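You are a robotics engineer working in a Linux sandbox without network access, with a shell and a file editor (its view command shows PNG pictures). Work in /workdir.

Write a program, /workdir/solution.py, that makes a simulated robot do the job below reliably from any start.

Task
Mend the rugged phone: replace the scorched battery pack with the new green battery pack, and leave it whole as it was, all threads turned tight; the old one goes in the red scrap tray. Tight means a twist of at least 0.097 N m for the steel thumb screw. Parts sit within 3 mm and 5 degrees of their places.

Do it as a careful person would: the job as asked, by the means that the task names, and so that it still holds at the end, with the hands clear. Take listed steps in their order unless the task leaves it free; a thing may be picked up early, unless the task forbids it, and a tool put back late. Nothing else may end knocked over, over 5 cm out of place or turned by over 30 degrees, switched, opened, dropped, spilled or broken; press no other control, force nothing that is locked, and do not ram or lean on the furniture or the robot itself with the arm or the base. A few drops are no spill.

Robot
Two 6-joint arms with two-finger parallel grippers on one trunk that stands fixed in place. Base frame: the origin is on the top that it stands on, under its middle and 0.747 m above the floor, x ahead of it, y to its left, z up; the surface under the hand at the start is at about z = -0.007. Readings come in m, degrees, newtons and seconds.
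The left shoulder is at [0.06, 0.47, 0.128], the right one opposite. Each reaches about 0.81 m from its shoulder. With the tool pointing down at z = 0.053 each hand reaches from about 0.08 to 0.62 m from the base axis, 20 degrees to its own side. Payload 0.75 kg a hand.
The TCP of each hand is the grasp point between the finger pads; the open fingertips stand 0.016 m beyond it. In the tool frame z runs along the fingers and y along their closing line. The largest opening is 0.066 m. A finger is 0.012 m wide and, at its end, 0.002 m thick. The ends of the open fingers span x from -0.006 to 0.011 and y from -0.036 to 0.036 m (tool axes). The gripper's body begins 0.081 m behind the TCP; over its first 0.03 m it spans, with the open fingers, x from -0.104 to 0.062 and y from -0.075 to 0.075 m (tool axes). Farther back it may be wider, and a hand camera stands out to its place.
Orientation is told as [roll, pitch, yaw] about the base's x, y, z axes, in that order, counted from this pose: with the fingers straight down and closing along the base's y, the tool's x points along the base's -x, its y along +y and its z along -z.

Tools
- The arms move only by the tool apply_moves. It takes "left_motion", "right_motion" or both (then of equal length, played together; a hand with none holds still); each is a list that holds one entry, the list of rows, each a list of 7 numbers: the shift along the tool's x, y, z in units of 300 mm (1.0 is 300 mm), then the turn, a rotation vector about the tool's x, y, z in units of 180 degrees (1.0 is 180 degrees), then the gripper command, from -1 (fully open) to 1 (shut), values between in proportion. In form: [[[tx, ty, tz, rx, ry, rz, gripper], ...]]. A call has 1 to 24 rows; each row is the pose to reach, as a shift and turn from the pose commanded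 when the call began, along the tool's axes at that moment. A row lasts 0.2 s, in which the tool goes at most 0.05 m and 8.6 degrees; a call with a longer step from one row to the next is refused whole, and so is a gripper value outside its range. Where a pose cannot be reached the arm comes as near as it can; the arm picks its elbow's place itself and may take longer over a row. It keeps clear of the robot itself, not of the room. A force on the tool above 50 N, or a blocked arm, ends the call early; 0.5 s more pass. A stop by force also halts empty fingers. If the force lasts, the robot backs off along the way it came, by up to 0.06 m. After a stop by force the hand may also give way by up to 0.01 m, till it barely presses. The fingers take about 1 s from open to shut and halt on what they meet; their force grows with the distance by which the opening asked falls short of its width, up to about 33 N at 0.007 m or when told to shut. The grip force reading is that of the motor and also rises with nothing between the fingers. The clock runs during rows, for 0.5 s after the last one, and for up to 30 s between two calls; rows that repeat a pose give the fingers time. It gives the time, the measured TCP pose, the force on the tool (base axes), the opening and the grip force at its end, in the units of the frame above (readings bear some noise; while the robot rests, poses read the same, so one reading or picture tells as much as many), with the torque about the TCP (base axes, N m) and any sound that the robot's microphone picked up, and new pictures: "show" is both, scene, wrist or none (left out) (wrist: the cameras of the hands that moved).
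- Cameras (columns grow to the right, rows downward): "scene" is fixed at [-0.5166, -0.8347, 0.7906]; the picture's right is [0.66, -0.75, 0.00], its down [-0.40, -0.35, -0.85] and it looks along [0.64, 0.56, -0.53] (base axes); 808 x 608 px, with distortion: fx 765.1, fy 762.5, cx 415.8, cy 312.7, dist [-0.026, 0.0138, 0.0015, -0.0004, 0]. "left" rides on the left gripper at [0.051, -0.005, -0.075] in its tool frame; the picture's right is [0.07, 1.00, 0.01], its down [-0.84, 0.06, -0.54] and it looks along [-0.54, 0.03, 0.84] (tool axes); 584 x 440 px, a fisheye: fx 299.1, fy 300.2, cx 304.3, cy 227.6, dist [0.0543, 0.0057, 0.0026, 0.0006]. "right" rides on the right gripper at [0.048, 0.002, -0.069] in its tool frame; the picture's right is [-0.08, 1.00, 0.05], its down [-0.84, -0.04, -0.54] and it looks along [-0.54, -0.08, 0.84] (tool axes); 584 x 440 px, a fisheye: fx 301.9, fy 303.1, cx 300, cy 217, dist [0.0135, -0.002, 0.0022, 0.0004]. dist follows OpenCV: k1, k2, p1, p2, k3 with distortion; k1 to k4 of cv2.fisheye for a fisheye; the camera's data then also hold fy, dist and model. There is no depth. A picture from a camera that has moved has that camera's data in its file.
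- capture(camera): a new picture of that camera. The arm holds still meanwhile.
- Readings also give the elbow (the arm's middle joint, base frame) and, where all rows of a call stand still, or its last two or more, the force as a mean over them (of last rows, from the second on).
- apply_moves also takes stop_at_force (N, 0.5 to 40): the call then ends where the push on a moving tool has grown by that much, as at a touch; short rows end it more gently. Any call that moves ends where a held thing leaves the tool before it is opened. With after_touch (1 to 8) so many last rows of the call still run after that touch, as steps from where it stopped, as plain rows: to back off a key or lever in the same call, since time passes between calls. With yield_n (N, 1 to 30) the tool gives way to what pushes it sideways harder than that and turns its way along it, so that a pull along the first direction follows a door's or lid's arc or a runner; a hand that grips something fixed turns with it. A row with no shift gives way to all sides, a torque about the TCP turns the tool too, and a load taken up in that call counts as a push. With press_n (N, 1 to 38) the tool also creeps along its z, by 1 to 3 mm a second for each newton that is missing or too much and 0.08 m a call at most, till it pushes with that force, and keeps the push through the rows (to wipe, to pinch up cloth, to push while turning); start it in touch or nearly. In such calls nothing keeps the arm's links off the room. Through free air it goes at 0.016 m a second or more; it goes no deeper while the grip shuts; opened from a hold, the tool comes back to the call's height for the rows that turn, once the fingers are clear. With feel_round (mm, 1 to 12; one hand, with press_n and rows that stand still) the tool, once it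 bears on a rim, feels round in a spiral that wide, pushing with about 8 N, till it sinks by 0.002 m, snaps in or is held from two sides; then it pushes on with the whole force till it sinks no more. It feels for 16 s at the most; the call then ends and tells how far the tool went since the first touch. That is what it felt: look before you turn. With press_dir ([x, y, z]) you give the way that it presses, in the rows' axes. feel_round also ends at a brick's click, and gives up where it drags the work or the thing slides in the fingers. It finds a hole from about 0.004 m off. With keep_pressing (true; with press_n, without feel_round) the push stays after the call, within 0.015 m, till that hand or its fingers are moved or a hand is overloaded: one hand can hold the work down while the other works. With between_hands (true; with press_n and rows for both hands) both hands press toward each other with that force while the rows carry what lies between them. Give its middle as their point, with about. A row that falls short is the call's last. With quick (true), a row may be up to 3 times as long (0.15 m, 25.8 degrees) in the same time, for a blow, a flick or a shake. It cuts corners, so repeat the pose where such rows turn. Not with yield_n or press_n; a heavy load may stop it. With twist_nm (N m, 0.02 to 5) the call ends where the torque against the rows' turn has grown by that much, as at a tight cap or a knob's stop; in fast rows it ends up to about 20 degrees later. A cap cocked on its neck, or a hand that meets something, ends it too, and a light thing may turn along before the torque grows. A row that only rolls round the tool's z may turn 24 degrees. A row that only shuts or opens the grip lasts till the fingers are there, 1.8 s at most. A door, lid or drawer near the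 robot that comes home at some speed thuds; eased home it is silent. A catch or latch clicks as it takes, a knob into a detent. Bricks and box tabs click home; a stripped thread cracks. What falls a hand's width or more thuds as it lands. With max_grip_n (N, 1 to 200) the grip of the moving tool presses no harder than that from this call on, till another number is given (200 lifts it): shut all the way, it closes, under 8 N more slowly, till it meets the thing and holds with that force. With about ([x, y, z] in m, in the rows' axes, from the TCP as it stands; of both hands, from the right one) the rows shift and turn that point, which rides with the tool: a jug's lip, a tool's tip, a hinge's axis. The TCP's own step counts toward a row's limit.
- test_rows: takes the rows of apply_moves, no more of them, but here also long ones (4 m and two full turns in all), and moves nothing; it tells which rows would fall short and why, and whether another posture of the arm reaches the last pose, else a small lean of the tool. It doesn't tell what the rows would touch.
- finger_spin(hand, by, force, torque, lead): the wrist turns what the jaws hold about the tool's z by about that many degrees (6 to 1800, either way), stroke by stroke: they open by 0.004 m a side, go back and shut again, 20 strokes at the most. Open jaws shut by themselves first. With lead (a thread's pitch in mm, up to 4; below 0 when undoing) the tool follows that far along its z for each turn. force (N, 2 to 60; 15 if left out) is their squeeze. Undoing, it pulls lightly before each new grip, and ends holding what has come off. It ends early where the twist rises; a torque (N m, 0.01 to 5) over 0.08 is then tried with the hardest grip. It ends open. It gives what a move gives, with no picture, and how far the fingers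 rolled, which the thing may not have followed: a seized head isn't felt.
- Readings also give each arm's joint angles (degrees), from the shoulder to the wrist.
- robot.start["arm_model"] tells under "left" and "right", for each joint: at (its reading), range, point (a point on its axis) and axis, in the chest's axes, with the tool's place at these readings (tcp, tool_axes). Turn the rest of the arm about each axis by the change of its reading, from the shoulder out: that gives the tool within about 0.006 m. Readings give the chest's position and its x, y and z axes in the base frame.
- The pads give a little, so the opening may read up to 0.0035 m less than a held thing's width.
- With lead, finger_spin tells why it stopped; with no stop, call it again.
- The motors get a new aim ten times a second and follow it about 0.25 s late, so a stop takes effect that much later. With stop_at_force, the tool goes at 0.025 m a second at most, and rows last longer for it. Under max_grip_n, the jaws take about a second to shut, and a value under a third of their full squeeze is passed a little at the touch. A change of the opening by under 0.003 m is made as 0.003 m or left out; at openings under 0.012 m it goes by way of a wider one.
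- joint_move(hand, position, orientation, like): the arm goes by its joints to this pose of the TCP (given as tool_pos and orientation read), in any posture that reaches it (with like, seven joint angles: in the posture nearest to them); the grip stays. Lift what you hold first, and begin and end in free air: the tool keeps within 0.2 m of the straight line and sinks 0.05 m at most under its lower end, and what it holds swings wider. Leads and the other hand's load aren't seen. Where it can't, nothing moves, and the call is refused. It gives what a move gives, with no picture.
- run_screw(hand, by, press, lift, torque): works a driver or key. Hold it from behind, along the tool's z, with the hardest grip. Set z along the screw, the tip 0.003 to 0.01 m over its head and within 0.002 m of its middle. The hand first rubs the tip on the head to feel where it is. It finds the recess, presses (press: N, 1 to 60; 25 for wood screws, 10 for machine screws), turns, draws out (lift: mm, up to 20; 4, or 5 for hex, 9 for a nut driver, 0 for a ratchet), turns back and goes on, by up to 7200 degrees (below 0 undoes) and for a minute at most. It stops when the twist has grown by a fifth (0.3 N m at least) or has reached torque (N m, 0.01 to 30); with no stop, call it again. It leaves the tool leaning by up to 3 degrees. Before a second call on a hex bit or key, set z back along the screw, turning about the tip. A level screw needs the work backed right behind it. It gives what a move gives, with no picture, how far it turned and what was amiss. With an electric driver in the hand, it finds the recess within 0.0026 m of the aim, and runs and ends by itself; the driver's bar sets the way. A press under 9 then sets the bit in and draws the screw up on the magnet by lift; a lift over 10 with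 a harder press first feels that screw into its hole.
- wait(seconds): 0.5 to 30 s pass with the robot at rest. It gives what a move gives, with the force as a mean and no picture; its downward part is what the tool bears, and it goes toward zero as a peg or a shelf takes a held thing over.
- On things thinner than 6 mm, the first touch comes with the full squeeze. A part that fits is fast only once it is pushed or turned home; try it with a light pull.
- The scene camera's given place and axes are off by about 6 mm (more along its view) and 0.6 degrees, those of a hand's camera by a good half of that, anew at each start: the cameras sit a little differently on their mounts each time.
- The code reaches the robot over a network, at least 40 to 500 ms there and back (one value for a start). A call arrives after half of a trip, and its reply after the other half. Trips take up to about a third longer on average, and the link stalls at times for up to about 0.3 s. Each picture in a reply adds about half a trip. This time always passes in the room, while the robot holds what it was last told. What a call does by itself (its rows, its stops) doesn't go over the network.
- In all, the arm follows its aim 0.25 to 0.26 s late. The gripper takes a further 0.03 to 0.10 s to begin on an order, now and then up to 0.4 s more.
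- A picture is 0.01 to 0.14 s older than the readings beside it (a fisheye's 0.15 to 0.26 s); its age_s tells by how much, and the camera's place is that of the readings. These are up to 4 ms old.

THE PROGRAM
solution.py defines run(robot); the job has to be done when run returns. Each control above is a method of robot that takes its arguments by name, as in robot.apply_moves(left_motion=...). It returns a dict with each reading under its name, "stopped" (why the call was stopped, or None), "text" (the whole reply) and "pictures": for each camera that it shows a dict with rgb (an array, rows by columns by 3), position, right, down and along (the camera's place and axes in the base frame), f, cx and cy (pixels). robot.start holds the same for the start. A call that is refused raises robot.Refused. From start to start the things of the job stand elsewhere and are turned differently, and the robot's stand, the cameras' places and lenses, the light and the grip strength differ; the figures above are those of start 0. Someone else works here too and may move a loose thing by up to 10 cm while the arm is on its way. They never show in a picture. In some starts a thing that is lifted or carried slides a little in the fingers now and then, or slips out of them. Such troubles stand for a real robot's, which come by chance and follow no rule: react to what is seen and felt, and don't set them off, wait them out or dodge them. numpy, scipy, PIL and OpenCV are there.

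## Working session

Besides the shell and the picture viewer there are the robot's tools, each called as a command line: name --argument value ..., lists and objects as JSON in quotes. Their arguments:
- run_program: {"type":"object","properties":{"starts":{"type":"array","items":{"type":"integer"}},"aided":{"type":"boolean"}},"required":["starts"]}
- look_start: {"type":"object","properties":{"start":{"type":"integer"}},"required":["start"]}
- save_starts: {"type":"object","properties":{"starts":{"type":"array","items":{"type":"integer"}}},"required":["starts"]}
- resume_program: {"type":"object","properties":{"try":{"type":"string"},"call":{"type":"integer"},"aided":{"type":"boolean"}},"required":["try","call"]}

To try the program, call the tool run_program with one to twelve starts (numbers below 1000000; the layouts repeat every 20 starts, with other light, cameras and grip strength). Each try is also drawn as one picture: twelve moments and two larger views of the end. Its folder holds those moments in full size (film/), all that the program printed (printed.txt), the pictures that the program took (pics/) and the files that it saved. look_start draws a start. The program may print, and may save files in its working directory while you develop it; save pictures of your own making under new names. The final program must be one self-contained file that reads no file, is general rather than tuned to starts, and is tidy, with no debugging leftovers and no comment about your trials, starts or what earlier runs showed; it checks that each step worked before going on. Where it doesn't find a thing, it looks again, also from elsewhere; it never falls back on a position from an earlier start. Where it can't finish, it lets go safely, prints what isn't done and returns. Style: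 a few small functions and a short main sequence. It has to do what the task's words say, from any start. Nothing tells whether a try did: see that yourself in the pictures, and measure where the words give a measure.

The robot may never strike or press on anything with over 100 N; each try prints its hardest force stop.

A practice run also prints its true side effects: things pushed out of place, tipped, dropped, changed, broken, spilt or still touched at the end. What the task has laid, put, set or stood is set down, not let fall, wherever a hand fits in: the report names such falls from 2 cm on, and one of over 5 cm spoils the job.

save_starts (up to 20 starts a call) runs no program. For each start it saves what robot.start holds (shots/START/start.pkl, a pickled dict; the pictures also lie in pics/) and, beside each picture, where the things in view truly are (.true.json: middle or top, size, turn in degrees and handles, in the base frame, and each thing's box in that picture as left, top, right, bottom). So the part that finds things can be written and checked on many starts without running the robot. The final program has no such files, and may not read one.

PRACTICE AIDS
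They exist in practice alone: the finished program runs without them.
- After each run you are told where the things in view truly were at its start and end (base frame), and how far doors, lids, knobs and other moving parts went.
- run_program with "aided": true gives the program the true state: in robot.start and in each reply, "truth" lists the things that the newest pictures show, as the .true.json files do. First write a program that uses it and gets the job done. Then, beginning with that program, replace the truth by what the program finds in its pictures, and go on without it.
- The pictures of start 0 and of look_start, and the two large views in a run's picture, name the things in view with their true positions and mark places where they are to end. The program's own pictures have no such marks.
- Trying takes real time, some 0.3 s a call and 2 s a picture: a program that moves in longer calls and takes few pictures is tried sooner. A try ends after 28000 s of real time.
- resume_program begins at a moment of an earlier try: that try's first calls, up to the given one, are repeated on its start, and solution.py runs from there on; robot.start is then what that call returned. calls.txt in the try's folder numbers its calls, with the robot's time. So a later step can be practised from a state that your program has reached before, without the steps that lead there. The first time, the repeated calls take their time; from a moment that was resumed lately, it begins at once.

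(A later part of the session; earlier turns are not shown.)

View /tmp/sc0.png

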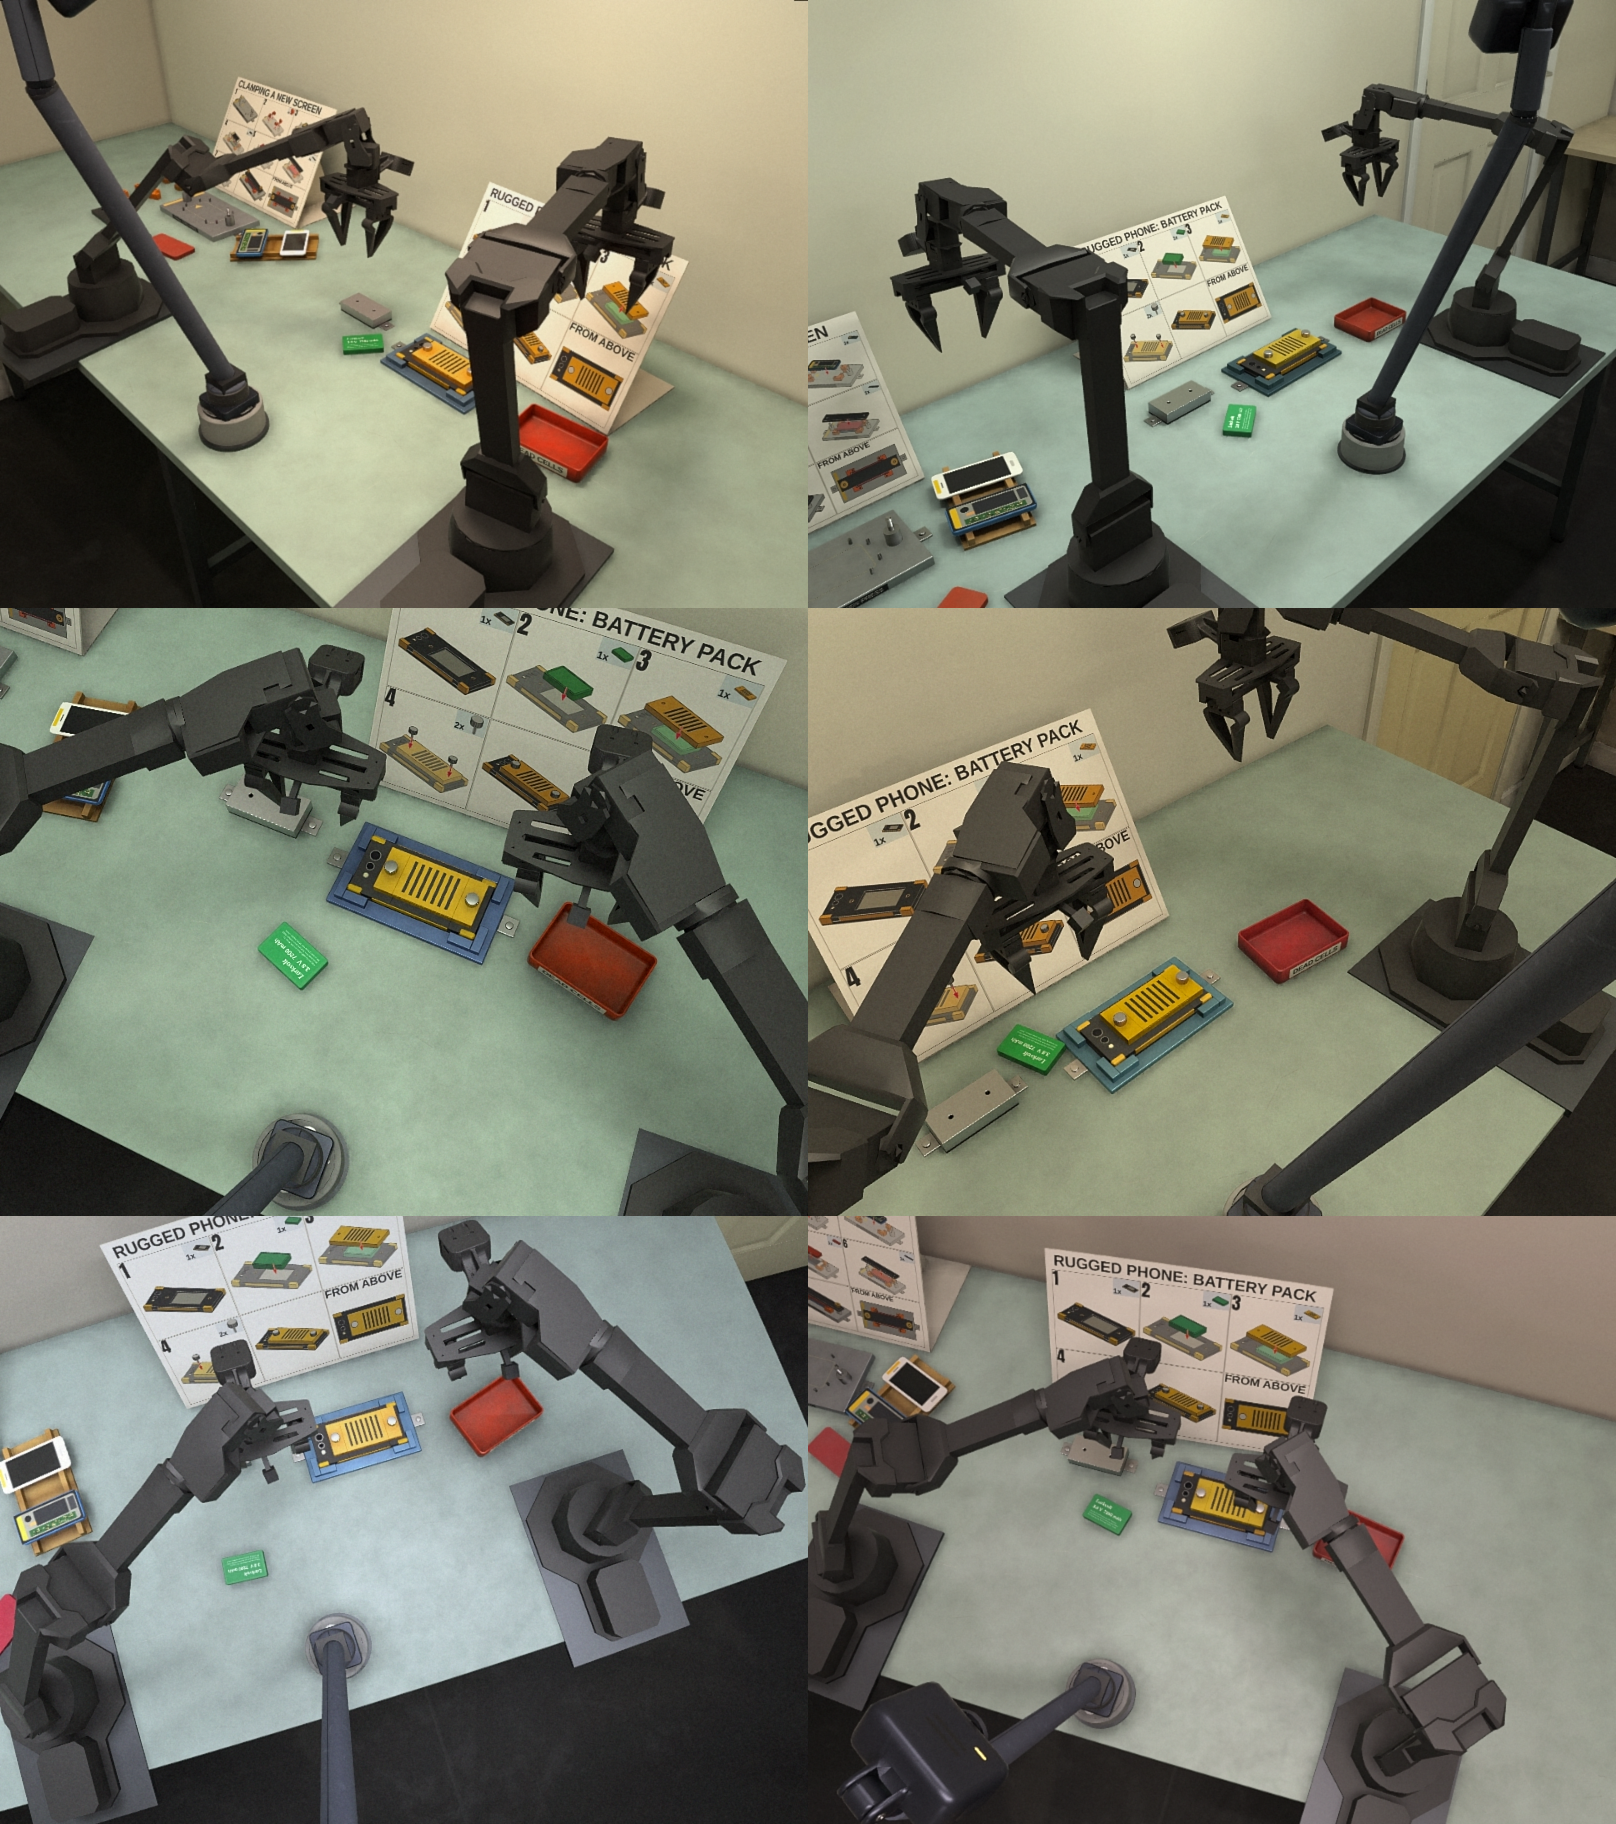

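View /tmp/sc1.png

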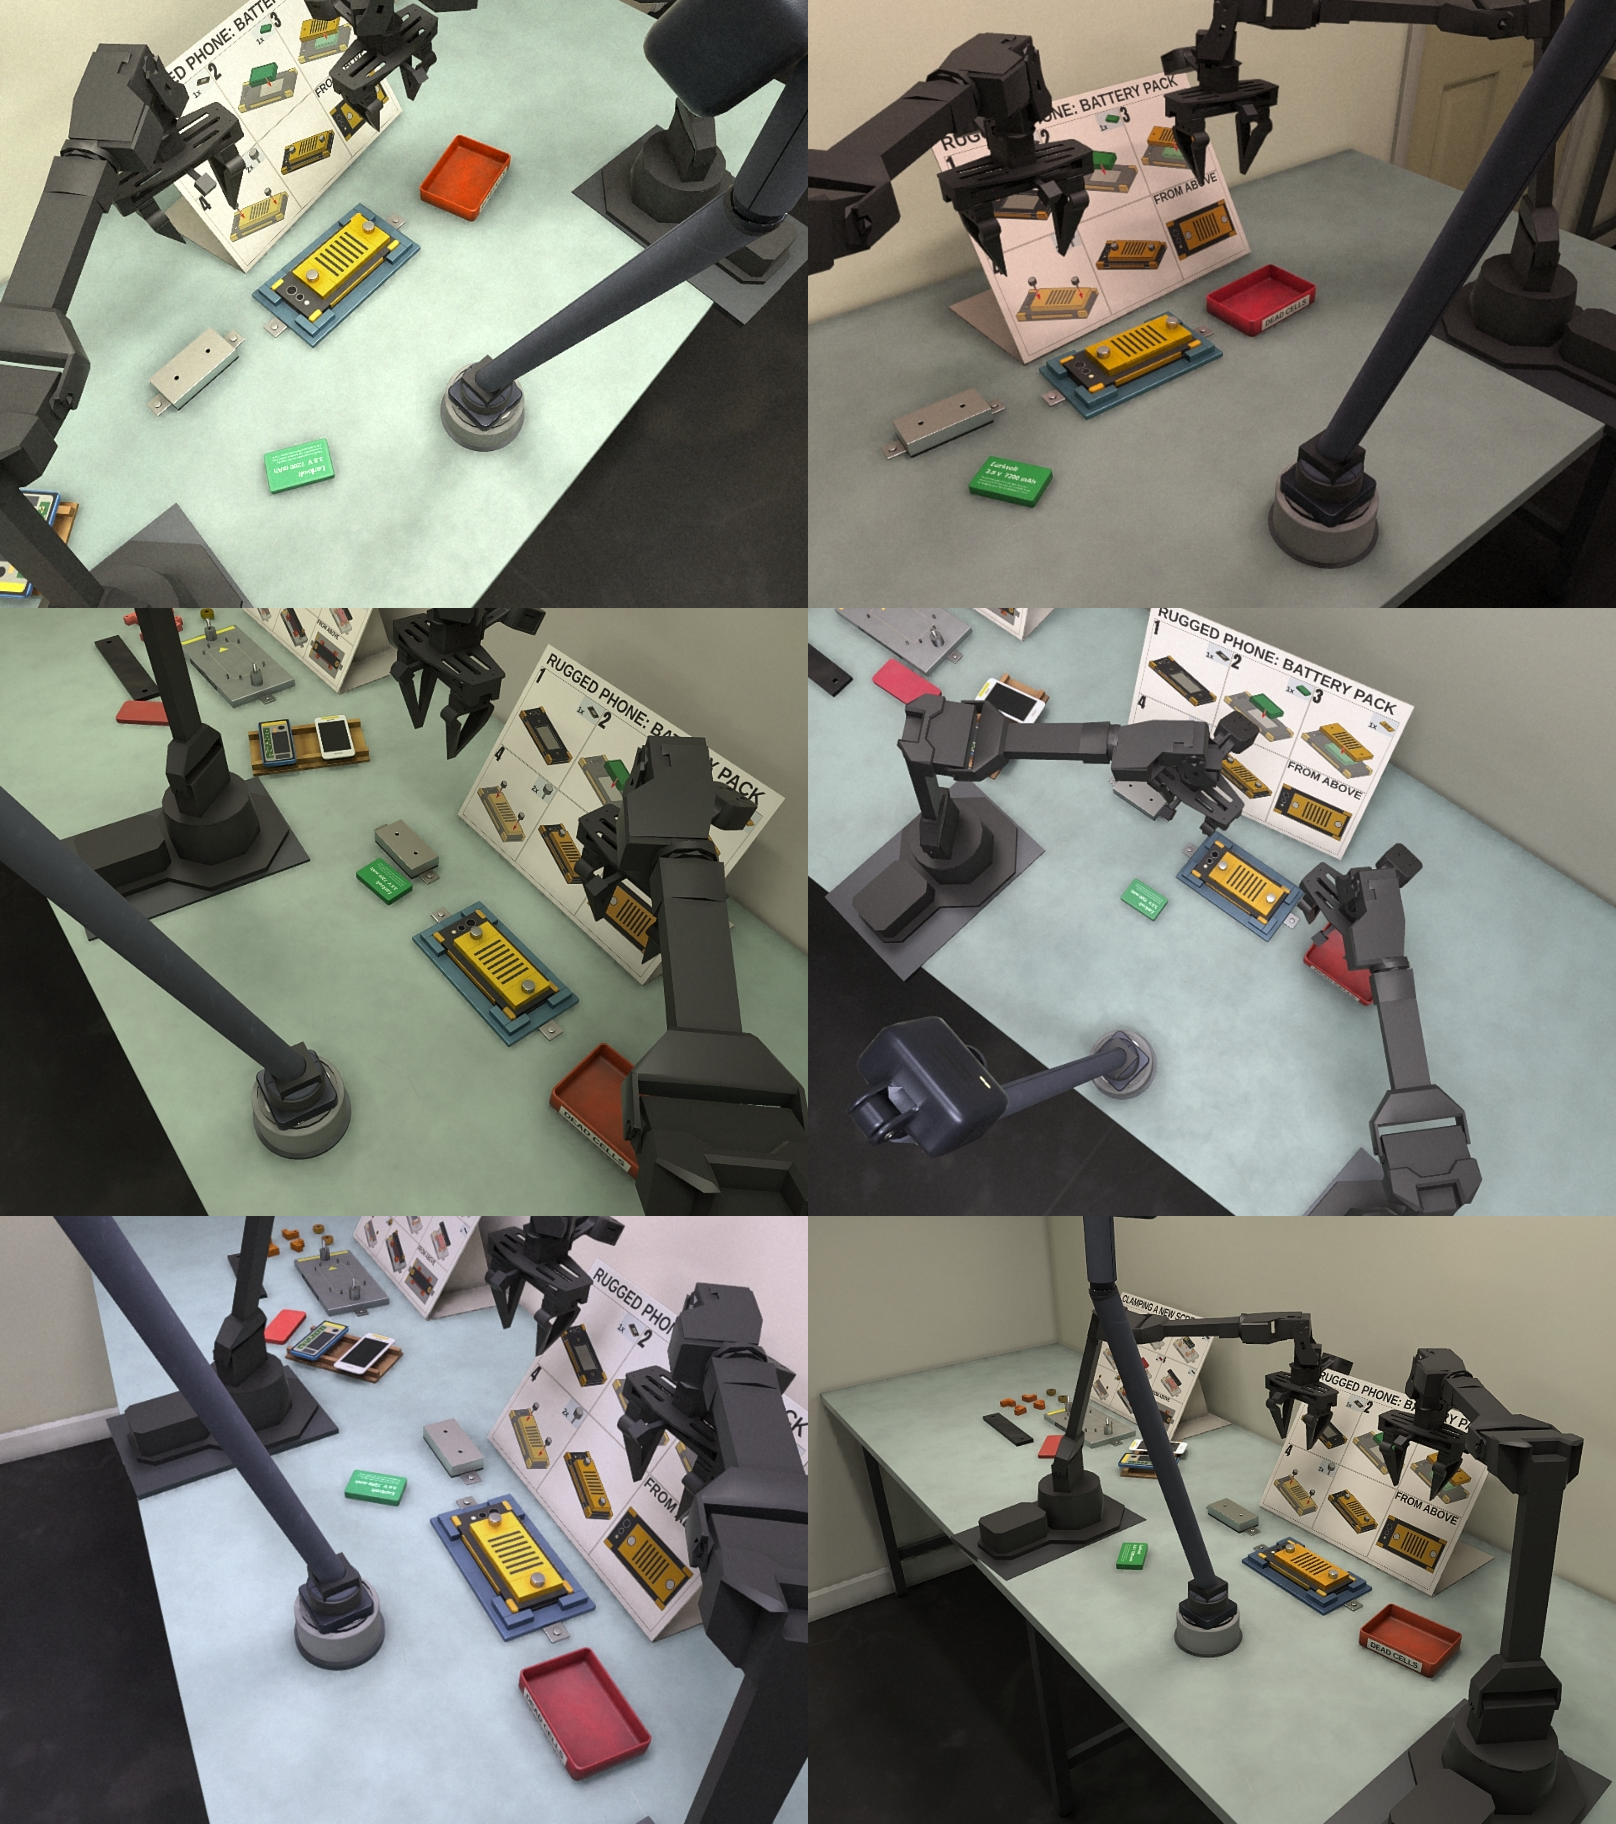

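View /tmp/sc2.png

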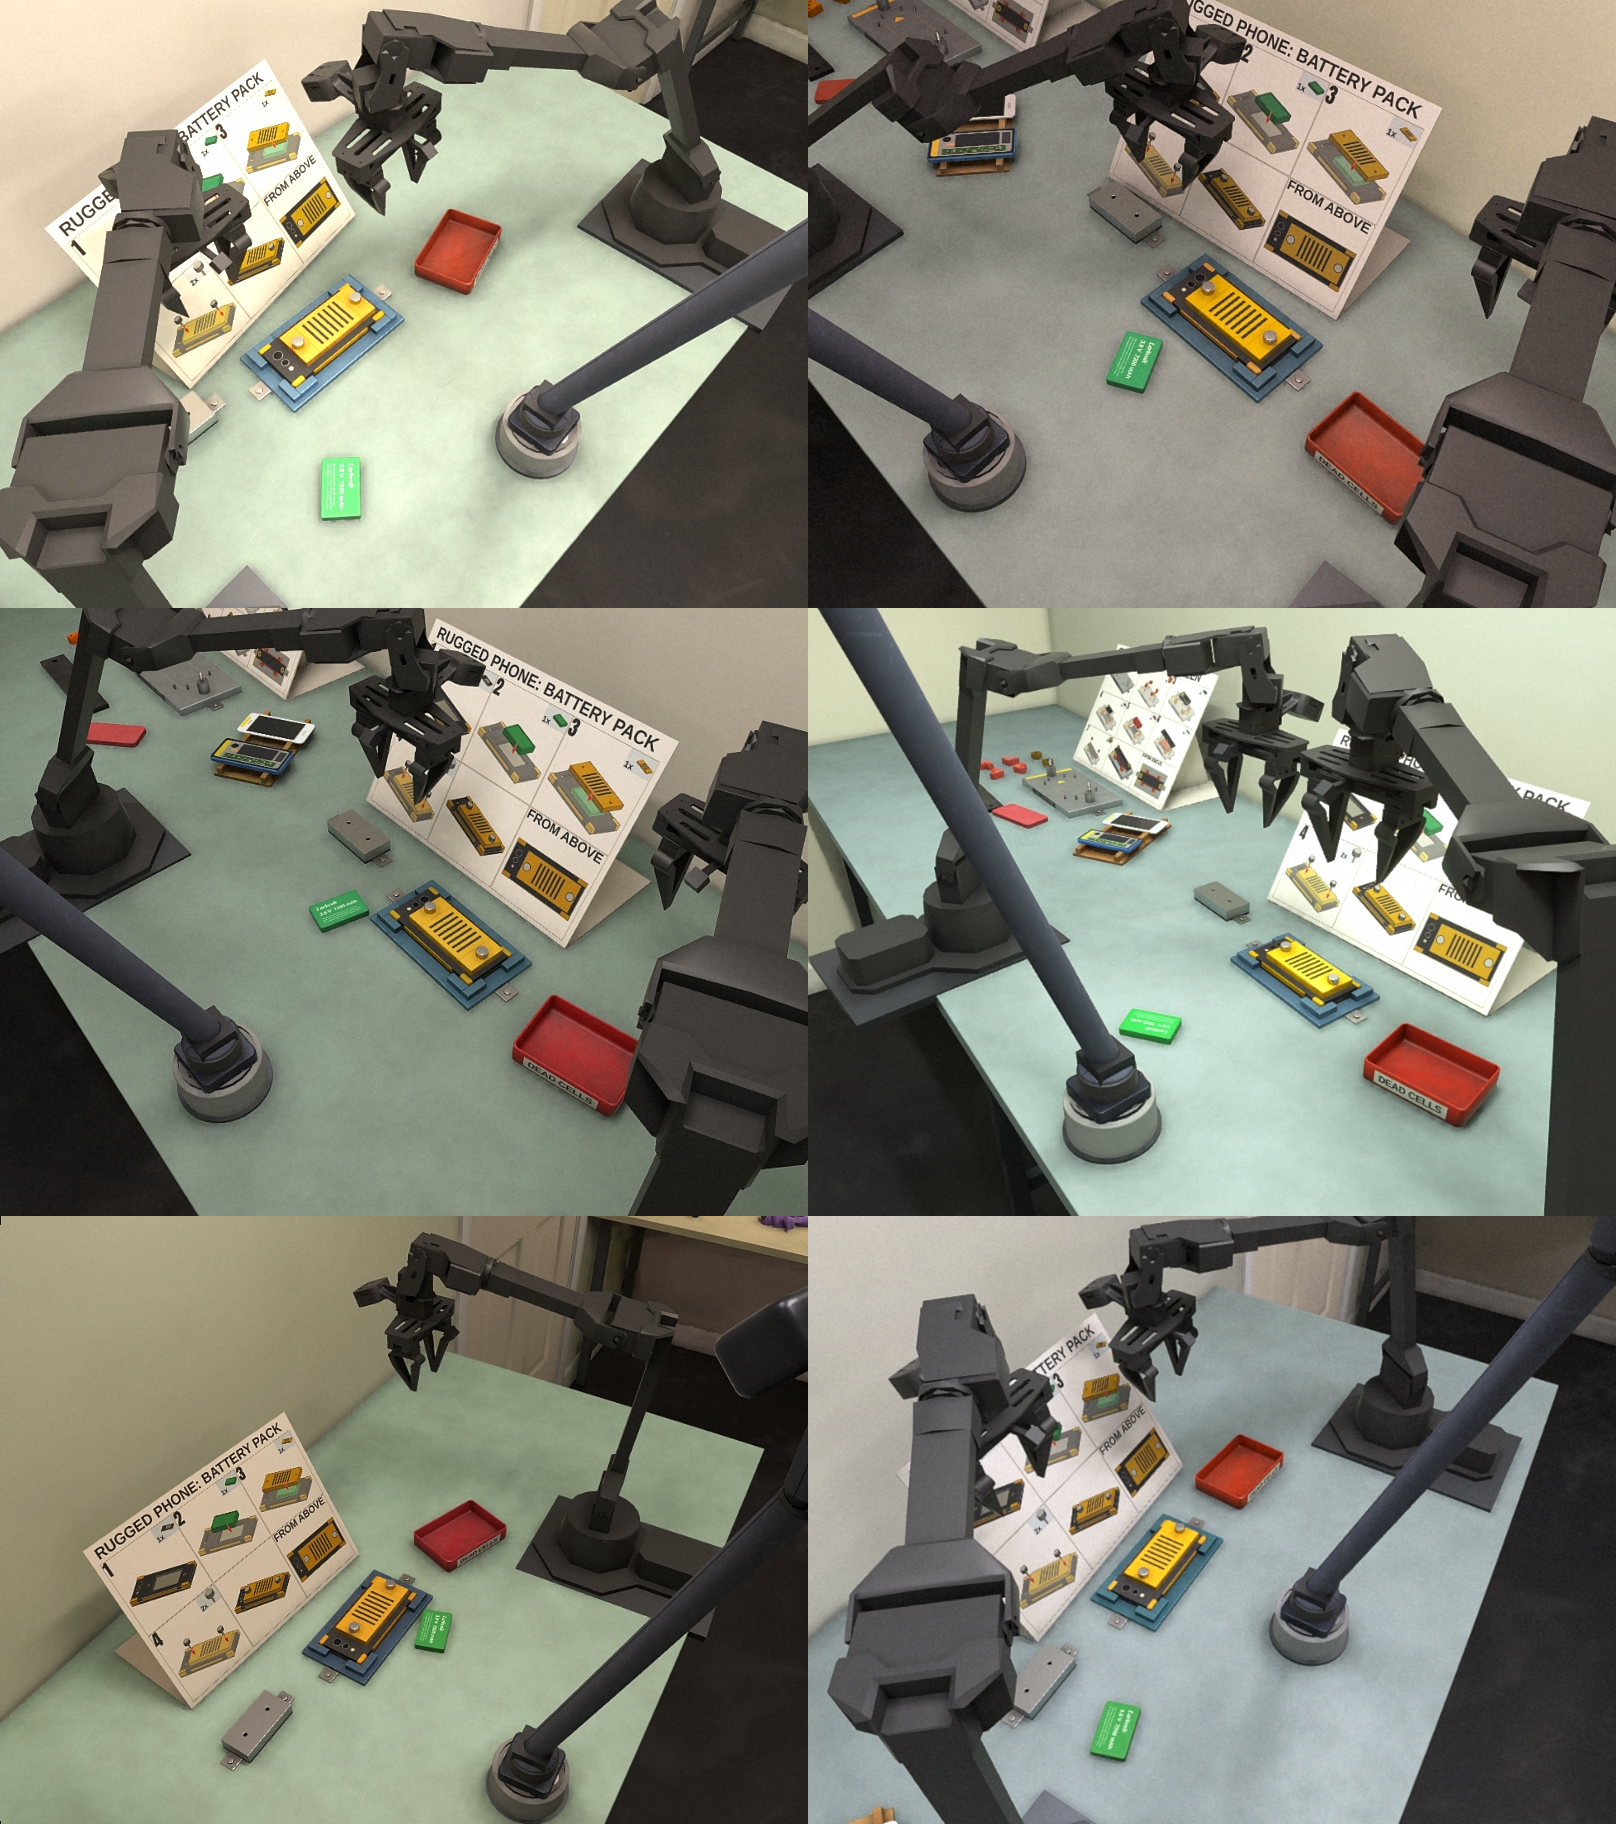

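```bash
mkdir -p /workdir/dev; cd /workdir; cat > dev/base.py <<'EOF'
import os, pickle, time
import numpy as np, cv2
from scipy.spatial.transform import Rotation as Rot
np.set_printoptions(precision=4, suppress=True, linewidth=200)
DOWN = np.diag([-1.0, 1.0, -1.0])
def rpy(r, p, y): return Rot.from_euler('xyz', [r, p, y], degrees=True).as_matrix() @ DOWN
class Bot:
    def __init__(s, robot):
        s.r = robot; s.last = robot.start; s.log = [('start', {}, robot.start)]
        s.grip = {h: 1 - 2 * s.last[h + '_finger_gap'] / 0.066 for h in ('left', 'right')}
        s.grip = {h: float(np.clip(g, -1, 1)) for h, g in s.grip.items()}
    def call(s, name, **kw):
        out = getattr(s.r, name)(**kw)
        s.log.append((name, kw, out))
        if 'left_tool_pos' in out: s.last = out
        return out
    def pose(s, h): return np.array(s.last[h + '_tool_pos']), rpy(*s.last[h + '_orientation'])
    def rel(s, h, dp, dr=(0, 0, 0), hold=1, step=0.03, n=None, **kw):
        p, R = s.pose(h)
        t = R.T @ np.asarray(dp, float); w = R.T @ np.asarray(dr, float)
        n = n or max(1, int(np.ceil(max(np.linalg.norm(t) / step, np.degrees(np.linalg.norm(w)) / 8))))
        rows = [[*(t * k / n / 0.3), *(w * k / n / np.pi), s.grip[h]] for k in range(1, n + 1)]
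        rows += [rows[-1]] * hold
        rows = [[float(x) for x in r] for r in rows][:24]
        return s.call('apply_moves', **{h + '_motion': [rows]}, **kw)
    def err(s, h, P, Rt):
        p, R = s.pose(h)
        return np.asarray(P) - p, Rot.from_matrix(Rt @ R.T).as_rotvec()
    def goto(s, h, P, Rt, it=3, tol=0.0007, v=False, **kw):
        for i in range(it):
            dp, dr = s.err(h, P, Rt)
            if i and np.linalg.norm(dp) < tol and np.linalg.norm(dr) < 0.008: break
            o = s.rel(h, dp, dr, **kw)
            dp, dr = s.err(h, P, Rt)
            if v: print('  it', i, 'err', np.round(dp * 1000, 1), np.round(np.degrees(dr), 1), 'F', o[h + '_contact_force'], o['stopped'])
    def show(s, h, tag=''):
        o = s.last
        print(tag, 't', o['time'], o[h + '_tool_pos'], o[h + '_orientation'], 'F', o[h + '_contact_force'], 'T', o[h + '_torque'], 'gap', o[h + '_finger_gap'], o[h + '_gripper_force'], o['stopped'])
    def jaw(s, h, gap, **kw):
        s.grip[h] = float(np.clip(1 - 2 * gap / 0.066, -1, 1))
        return s.call('apply_moves', **{h + '_motion': [[[0, 0, 0, 0, 0, 0, s.grip[h]]] * 2]}, **kw)
    def snap(s, cam): return s.call('capture', camera=cam)
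    def save(s): pickle.dump(s.log, open('log.pkl', 'wb'))
def run(robot):
    b = Bot(robot)
    try: main(b)
    finally: b.save()
EOF
cat > dev/e1.py <<'EOF'
def main(b):
    print(os.getcwd(), os.listdir('.'))
    print(b.last.get('truth'))
    h='right'
    b.goto('left',[0.25,0.25,0.22],rpy(0,0,-30),it=1)
    b.goto(h,[0.27,-0.3,0.22],rpy(0,0,45),it=1,v=True)
    for z in (0.16,0.10,0.065):
        print('z',z)
        b.goto(h,[0.327,-0.174,z],rpy(0,0,85),it=6,v=True)
        o=b.snap(h)
    print(o['text']); print(o.keys())
    b.snap('scene')
    for g in (0.045,0.025,0.0):
        b.jaw(h,g); b.show(h); b.snap(h)
    b.jaw(h,0.03)
    b.goto(h,[0.322,-0.225,0.07],rpy(0,0,85),it=6,v=True)
    b.snap(h)
    for ax in range(3):
        for sg in (1,-1):
            for k in range(6):
                d=np.zeros(3); d[ax]=sg*0.001
                b.rel(h,d,hold=0); b.show(h,f'{ax} {sg}')
EOF
cat dev/base.py dev/e1.py > solution.py
```

```text
(no output)
```

run_program --starts '[0]' --aided true

```text
start 0: the program ran to its end; ended at 62 s after 70 calls; force stops 0; side effects: none; picture: runs/002_start0/film.png
truly, at the start (base frame, m): new green battery pack middle [0.296, 0.003, -0.001], turned -43.0 degrees; yellow battery cover middle [0.327, -0.174, 0.02], turned -95.0 degrees; steel thumb screw middle [0.331, -0.122, 0.023], turned 157.0 degrees; steel thumb screw middle [0.322, -0.225, 0.024], turned -164.0 degrees; red scrap tray top [0.287, -0.411, -0.003], turned -88.0 degrees; red scrap tray middle [0.287, -0.411, 0.007], turned -88.0 degrees; rugged phone middle [0.328, -0.162, 0.008], turned -95.0 degrees; leaflet middle [0.485, -0.27, 0.123], turned -98.0 degrees
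truly, at the end (base frame, m): new green battery pack middle [0.296, 0.003, -0.001], turned -43.0 degrees; yellow battery cover middle [0.327, -0.174, 0.02], turned -95.0 degrees; steel thumb screw middle [0.331, -0.122, 0.023], turned 157.0 degrees; steel thumb screw middle [0.322, -0.225, 0.024], turned -164.0 degrees; red scrap tray top [0.287, -0.411, -0.003], turned -88.0 degrees; rugged phone middle [0.328, -0.162, 0.008], turned -95.0 degrees; leaflet middle [0.485, -0.27, 0.123], turned -98.0 degrees; red scrap tray middle [0.287, -0.411, 0.007], turned -88.0 degrees; screenless blue phone middle [0.412, 0.459, 0.014], turned -137.0 degrees; new white screen middle [0.476, 0.39, 0.011], turned -137.0 degrees; ribbed parts rest middle [0.446, 0.423, 0.001], turned -137.0 degrees; red press pad middle [0.292, 0.616, -0.002], turned -87.0 degrees
3, -0.8] T [0.02, 0.04, 0.04] gap 0.0299 0.0 None
1 1 t 45.6 [0.3228, -0.2254, 0.0711] [0.2, -0.3, 85.1] F [-1.0, -0.8, -0.9] T [0.04, 0.04, 0.06] gap 0.0299 0.1 None
1 1 t 46.4 [0.322, -0.2245, 0.0712] [0.2, -0.3, 85.1] F [-0.8, -1.3, -0.8] T [0.03, 0.0, 0.03] gap 0.0299 0.1 None
1 1 t 47.2 [0.3212, -0.2237, 0.0711] [0.1, -0.2, 85.1] F [-2.4, -2.6, -1.1] T [0.05, -0.01, 0.07] gap 0.0299 0.1 None
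1 -1 t 48.0 [0.3212, -0.2237, 0.0711] [0.1, -0.2, 85.1] F [-2.3, -3.6, -1.0] T [0.09, -0.03, 0.0] gap 0.0299 0.1 None
1 -1 t 48.8 [0.3212, -0.2237, 0.0711] [0.1, -0.2, 85.1] F [0.3, -0.5, -0.3] T [0.05, 0.05, 0.0] gap 0.0299 0.1 None
1 -1 t 49.6 [0.3212, -0.2237, 0.0711] [0.1, -0.2, 85.1] F [1.4, 1.9, -0.1] T [0.03, 0.03, -0.04] gap 0.0299 0.0 None
1 -1 t 50.4 [0.3212, -0.2237, 0.0711] [0.1, -0.2, 85.2] F [1.8, 1.3, -0.4] T [0.03, 0.08, -0.07] gap 0.0299 0.0 None
1 -1 t 51.2 [0.3212, -0.2237, 0.0711] [0.1, -0.2, 85.2] F [2.6, 2.9, -0.6] T [-0.04, 0.09, -0.1] gap 0.0299 0.1 None
1 -1 t 52.0 [0.3212, -0.2248, 0.0707] [0.2, -0.2, 85.2] F [3.2, 4.7, -0.3] T [-0.03, 0.12, -0.07] gap 0.0299 0.0 None
2 1 t 52.8 [0.3211, -0.2249, 0.0708] [0.2, -0.2, 85.2] F [3.6, 4.0, -2.3] T [0.08, -0.01, -0.08] gap 0.0299 0.0 None
2 1 t 53.6 [0.3211, -0.225, 0.0708] [0.2, -0.1, 85.2] F [3.5, 5.3, -1.9] T [0.07, -0.04, -0.1] gap 0.0299 0.0 None
2 1 t 54.4 [0.3209, -0.2252, 0.0715] [0.3, -0.1, 85.2] F [2.0, 3.4, -2.0] T [0.13, -0.07, -0.07] gap 0.0299 0.1 None
2 1 t 55.2 [0.3203, -0.226, 0.0724] [0.4, 0.0, 85.2] F [1.6, 2.6, -2.7] T [0.04, -0.02, -0.12] gap 0.0299 0.0 None
2 1 t 56.0 [0.3201, -0.2261, 0.0725] [0.4, 0.0, 85.2] F [0.8, 1.3, -2.5] T [0.11, -0.03, -0.09] gap 0.0299 0.2 None
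2 1 t 56.8 [0.3196, -0.2265, 0.0726] [0.5, 0.1, 85.2] F [0.7, 1.6, -2.9] T [0.1, -0.04, -0.09] gap 0.0299 0.0 None
2 -1 t 57.6 [0.3196, -0.2265, 0.0726] [0.5, 0.1, 85.2] F [0.2, 1.2, -3.4] T [-0.01, 0.04, -0.13] gap 0.0299 0.1 None
2 -1 t 58.4 [0.3198, -0.2262, 0.0726] [0.4, 0.1, 85.2] F [0.6, 1.7, -1.4] T [-0.03, 0.06, -0.1] gap 0.0299 0.1 None
2 -1 t 59.2 [0.3204, -0.2255, 0.0729] [0.3, -0.1, 85.2] F [1.7, 2.7, -1.3] T [-0.06, 0.06, -0.1] gap 0.0299 0.1 None
2 -1 t 60.0 [0.3208, -0.2251, 0.0729] [0.2, -0.2, 85.2] F [2.1, 3.9, -0.5] T [0.0, 0.1, -0.11] gap 0.0299 0.1 None
2 -1 t 60.8 [0.3212, -0.2247, 0.0727] [0.1, -0.3, 85.2] F [1.3, 2.1, -0.1] T [-0.06, 0.12, -0.13] gap 0.0299 0.1 None
2 -1 t 61.6 [0.3217, -0.2243, 0.0727] [-0.1, -0.5, 85.2] F [2.5, 2.8, -0.1] T [-0.04, 0.12, -0.11] gap 0.0299 0.1 None
```

```bash
cd /workdir; ls runs/002_start0 runs/002_start0/pics; cut -c1-220 runs/002_start0/printed.txt | head -75; head -20 runs/002_start0/calls.txt | cut -c1-200
```

```text
runs/002_start0:
calls.txt
film
film.png
log.pkl
pics
printed.txt
solution.py

runs/002_start0/pics:
000_left.json
000_left.png
000_right.json
000_right.png
000_scene.json
000_scene.png
010_right.json
010_right.png
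019_right.json
019_right.png
027_right.json
027_right.png
028_scene.json
028_scene.png
030_right.json
030_right.png
032_right.json
032_right.png
034_right.json
034_right.png
039_right.json
039_right.png
/workdir/runs/002_start0 ['.link', 'solution.py', 'printed.txt', 'pics']
[{'name': 'new green battery pack', 'centre': [0.296, 0.003, -0.001], 'size': [0.074, 0.047, 0.012], 'yaw': -43.0, 'tilt': 0, 'foot_top_z': [-0.007, 0.005]}, {'name': 'yellow battery cover', 'centre': [0.327, -0.174, 0.0
  it 0 err [-0.5  1.1 -3. ] [0.1 0.5 0.4] F [0.0, 0.5, 2.9] None
z 0.16
  it 0 err [1.4 3.2 5.9] [ 0.8 -0.5  0.2] F [-4.1, -4.6, -1.2] None
  it 1 err [-0.4 -0.6  0. ] [ 0.1 -0.  -0.3] F [-3.5, -4.3, -1.5] None
  it 2 err [-1.4 -1.2  0.1] [ 0.   0.2 -0.3] F [0.3, -0.5, 0.0] None
  it 3 err [-0.4 -1.5  0. ] [-0.2  0.  -0.2] F [2.7, 2.6, 1.2] None
  it 4 err [ 0.  -1.1  0.5] [-0.  -0.1  0.3] F [2.7, 3.1, 1.2] None
  it 5 err [ 0.7 -0.6  1.2] [ 0.1 -0.3  0.2] F [2.6, 3.4, 0.3] None
z 0.1
  it 0 err [ 1.7  0.2 -6.5] [-0.5  0.3 -0.1] F [0.2, 0.3, 2.9] None
  it 1 err [-0.3  0.1  0. ] [-0.1  0.5 -0.3] F [0.2, 0.2, 2.6] None
  it 2 err [1.1 1.2 3. ] [ 0.4 -0.3  0. ] F [-2.8, -3.6, 0.3] None
  it 3 err [1.1 1.4 2.5] [ 0.5 -0.4 -0.1] F [-3.0, -4.2, -1.0] None
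  it 4 err [-0.3 -0.9  1.2] [-0.  -0.1 -0.1] F [-1.6, -1.2, -0.8] None
  it 5 err [-0.7 -0.8  1.2] [0.  0.  0.1] F [-0.4, 0.3, -1.2] None
z 0.065
  it 0 err [-2.1 -2.8 -7.9] [-0.8  0.7  0. ] F [-0.1, 1.9, 2.7] None
  it 1 err [-0.8  0.   0.4] [ 0.   0.  -0.1] F [0.3, 0.5, 2.9] None
  it 2 err [-0.4  0.4  0.8] [ 0.1 -0.1  0.1] F [0.4, 0.7, 2.2] None
  it 3 err [-0.4  0.4  0.9] [ 0.1 -0.1  0.2] F [0.5, 0.5, 0.9] None
  it 4 err [0.5 1.5 2.6] [ 0.2 -0.2  0.2] F [2.5, 2.4, 1.4] None
  it 5 err [0.4 1.7 2.6] [ 0.2 -0.1  0.2] F [1.9, 1.1, -0.4] None
taken
dict_keys(['stopped', 'text', 'taken', 'truth', 'pictures'])
 t 26.1 [0.3268, -0.1758, 0.0624] [0.1, 0.3, 84.8] F [1.1, 0.6, -0.1] T [-0.01, 0.07, -0.03] gap 0.0449 0.0 None
 t 27.4 [0.327, -0.176, 0.0624] [0.0, 0.3, 84.9] F [2.4, 0.1, -1.1] T [0.04, 0.06, -0.05] gap 0.0249 0.1 None
 t 28.9 [0.3273, -0.1761, 0.0625] [-0.1, 0.4, 84.9] F [1.3, 1.2, -0.3] T [0.03, 0.06, -0.07] gap 0.0 25.5 None
  it 0 err [ 1.9 -3.8  0.2] [ 0.2 -0.1  0. ] F [3.5, 4.8, -1.1] None
  it 1 err [ 0.2 -0.3 -0.1] [-0.3 -0.1 -0.3] F [3.7, 4.2, -1.1] None
0 1 t 33.6 [0.3216, -0.2248, 0.0701] [0.2, -0.3, 85.3] F [1.8, 3.2, -1.8] T [0.06, -0.04, -0.07] gap 0.0299 0.2 None
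0 1 t 34.4 [0.3221, -0.2256, 0.07] [0.2, -0.2, 85.2] F [1.4, 0.5, -2.0] T [0.08, -0.03, -0.08] gap 0.0299 0.0 None
0 1 t 35.2 [0.3226, -0.2263, 0.0701] [0.2, -0.2, 85.2] F [-1.0, 0.6, -1.6] T [0.08, -0.02, -0.1] gap 0.0299 0.0 None
0 1 t 36.0 [0.3229, -0.2271, 0.0702] [0.3, -0.2, 85.2] F [-2.4, -0.9, -1.1] T [0.1, -0.01, -0.11] gap 0.0299 0.1 None
0 1 t 36.8 [0.3237, -0.2267, 0.0707] [0.2, -0.2, 85.2] F [-3.2, -3.0, -2.2] T [0.11, -0.04, -0.09] gap 0.0299 0.1 None
0 1 t 37.6 [0.3249, -0.2268, 0.0712] [0.1, -0.3, 85.3] F [-2.7, -2.3, -0.4] T [0.08, -0.04, -0.11] gap 0.0299 0.0 None
0 -1 t 38.4 [0.3248, -0.2269, 0.0714] [0.1, -0.3, 85.3] F [-3.6, -2.0, -1.7] T [0.11, -0.01, -0.12] gap 0.0299 0.0 None
0 -1 t 39.2 [0.3248, -0.2269, 0.0714] [0.1, -0.3, 85.3] F [-1.2, -0.9, -0.9] T [0.06, -0.03, -0.04] gap 0.0299 0.0 None
0 -1 t 40.0 [0.3248, -0.2269, 0.0714] [0.1, -0.3, 85.3] F [0.5, 1.0, -0.6] T [0.03, 0.01, -0.03] gap 0.0299 0.0 None
0 -1 t 40.8 [0.3248, -0.2269, 0.0714] [0.1, -0.3, 85.3] F [2.9, 1.8, -1.2] T [0.02, 0.04, -0.02] gap 0.0299 0.0 None
0 -1 t 41.6 [0.3248, -0.2269, 0.0714] [0.1, -0.3, 85.3] F [3.0, 2.9, -1.4] T [0.01, 0.03, 0.02] gap 0.0299 0.1 None
0 -1 t 42.4 [0.3245, -0.2272, 0.0711] [0.2, -0.2, 85.2] F [5.4, 5.0, -0.6] T [-0.02, 0.12, 0.04] gap 0.0299 0.1 None
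1 1 t 43.2 [0.324, -0.2267, 0.071] [0.2, -0.3, 85.1] F [3.1, 1.7, -0.5] T [-0.03, 0.11, 0.05] gap 0.0299 0.0 None
1 1 t 44.0 [0.3238, -0.2265, 0.071] [0.2, -0.3, 85.1] F [2.0, 0.7, -1.1] T [0.01, 0.05, 0.05] gap 0.0299 0.0 None
1 1 t 44.8 [0.3229, -0.2255, 0.0711] [0.2, -0.3, 85.1] F [1.0, 0.3, -0.8] T [0.02, 0.04, 0.04] gap 0.0299 0.0 None
1 1 t 45.6 [0.3228, -0.2254, 0.0711] [0.2, -0.3, 85.1] F [-1.0, -0.8, -0.9] T [0.04, 0.04, 0.06] gap 0.0299 0.1 None
1 1 t 46.4 [0.322, -0.2245, 0.0712] [0.2, -0.3, 85.1] F [-0.8, -1.3, -0.8] T [0.03, 0.0, 0.03] gap 0.0299 0.1 None
1 1 t 47.2 [0.3212, -0.2237, 0.0711] [0.1, -0.2, 85.1] F [-2.4, -2.6, -1.1] T [0.05, -0.01, 0.07] gap 0.0299 0.1 None
1 -1 t 48.0 [0.3212, -0.2237, 0.0711] [0.1, -0.2, 85.1] F [-2.3, -3.6, -1.0] T [0.09, -0.03, 0.0] gap 0.0299 0.1 None
1 -1 t 48.8 [0.3212, -0.2237, 0.0711] [0.1, -0.2, 85.1] F [0.3, -0.5, -0.3] T [0.05, 0.05, 0.0] gap 0.0299 0.1 None
1 -1 t 49.6 [0.3212, -0.2237, 0.0711] [0.1, -0.2, 85.1] F [1.4, 1.9, -0.1] T [0.03, 0.03, -0.04] gap 0.0299 0.0 None
1 -1 t 50.4 [0.3212, -0.2237, 0.0711] [0.1, -0.2, 85.2] F [1.8, 1.3, -0.4] T [0.03, 0.08, -0.07] gap 0.0299 0.0 None
1 -1 t 51.2 [0.3212, -0.2237, 0.0711] [0.1, -0.2, 85.2] F [2.6, 2.9, -0.6] T [-0.04, 0.09, -0.1] gap 0.0299 0.1 None
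1 -1 t 52.0 [0.3212, -0.2248, 0.0707] [0.2, -0.2, 85.2] F [3.2, 4.7, -0.3] T [-0.03, 0.12, -0.07] gap 0.0299 0.0 None
2 1 t 52.8 [0.3211, -0.2249, 0.0708] [0.2, -0.2, 85.2] F [3.6, 4.0, -2.3] T [0.08, -0.01, -0.08] gap 0.0299 0.0 None
2 1 t 53.6 [0.3211, -0.225, 0.0708] [0.2, -0.1, 85.2] F [3.5, 5.3, -1.9] T [0.07, -0.04, -0.1] gap 0.0299 0.0 None
2 1 t 54.4 [0.3209, -0.2252, 0.0715] [0.3, -0.1, 85.2] F [2.0, 3.4, -2.0] T [0.13, -0.07, -0.07] gap 0.0299 0.1 None
2 1 t 55.2 [0.3203, -0.226, 0.0724] [0.4, 0.0, 85.2] F [1.6, 2.6, -2.7] T [0.04, -0.02, -0.12] gap 0.0299 0.0 None
2 1 t 56.0 [0.3201, -0.2261, 0.0725] [0.4, 0.0, 85.2] F [0.8, 1.3, -2.5] T [0.11, -0.03, -0.09] gap 0.0299 0.2 None
2 1 t 56.8 [0.3196, -0.2265, 0.0726] [0.5, 0.1, 85.2] F [0.7, 1.6, -2.9] T [0.1, -0.04, -0.09] gap 0.0299 0.0 None
2 -1 t 57.6 [0.3196, -0.2265, 0.0726] [0.5, 0.1, 85.2] F [0.2, 1.2, -3.4] T [-0.01, 0.04, -0.13] gap 0.0299 0.1 None
2 -1 t 58.4 [0.3198, -0.2262, 0.0726] [0.4, 0.1, 85.2] F [0.6, 1.7, -1.4] T [-0.03, 0.06, -0.1] gap 0.0299 0.1 None
2 -1 t 59.2 [0.3204, -0.2255, 0.0729] [0.3, -0.1, 85.2] F [1.7, 2.7, -1.3] T [-0.06, 0.06, -0.1] gap 0.0299 0.1 None
2 -1 t 60.0 [0.3208, -0.2251, 0.0729] [0.2, -0.2, 85.2] F [2.1, 3.9, -0.5] T [0.0, 0.1, -0.11] gap 0.0299 0.1 None
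2 -1 t 60.8 [0.3212, -0.2247, 0.0727] [0.1, -0.3, 85.2] F [1.3, 2.1, -0.1] T [-0.06, 0.12, -0.13] gap 0.0299 0.1 None
2 -1 t 61.6 [0.3217, -0.2243, 0.0727] [-0.1, -0.5, 85.2] F [2.5, 2.8, -0.1] T [-0.04, 0.12, -0.11] gap 0.0299 0.1 None
1 2.8 s apply_moves
2 4.8 s apply_moves
3 6.8 s apply_moves
4 7.8 s apply_moves
5 8.8 s apply_moves
6 9.8 s apply_moves
7 10.8 s apply_moves
8 11.8 s apply_moves
9 12.0 s capture
10 13.3 s apply_moves
11 14.2 s apply_moves
12 15.3 s apply_moves
13 16.3 s apply_moves
14 17.3 s apply_moves
15 18.3 s apply_moves
16 18.4 s capture
17 19.6 s apply_moves
18 20.6 s apply_moves
19 21.6 s apply_moves
20 22.6 s apply_moves
```

```bash
cd /workdir; cat > dev/mont.py <<'EOF'
import sys
from PIL import Image, ImageDraw
# usage: mont.py out cols scale files...
out, cols, sc = sys.argv[1], int(sys.argv[2]), float(sys.argv[3])
fs = sys.argv[4:]
ims=[Image.open(f).convert('RGB') for f in fs]
w=int(min(i.width for i in ims)*sc); h=int(min(i.height for i in ims)*sc)
W=Image.new('RGB',(w*cols,h*((len(ims)+cols-1)//cols)))
for k,(i,f) in enumerate(zip(ims,fs)):
    i=i.resize((w,h),Image.LANCZOS); ImageDraw.Draw(i).text((3,3),'/'.join(f.split('/')[-3:]),fill=(255,0,255))
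    W.paste(i,((k%cols)*w,(k//cols)*h))
W.save(out)
EOF
P=runs/002_start0/pics; python3 dev/mont.py /tmp/m.png 3 1 $P/010_right.png $P/019_right.png $P/027_right.png $P/032_right.png $P/034_right.png $P/039_right.png
```

```text
(no output)
```

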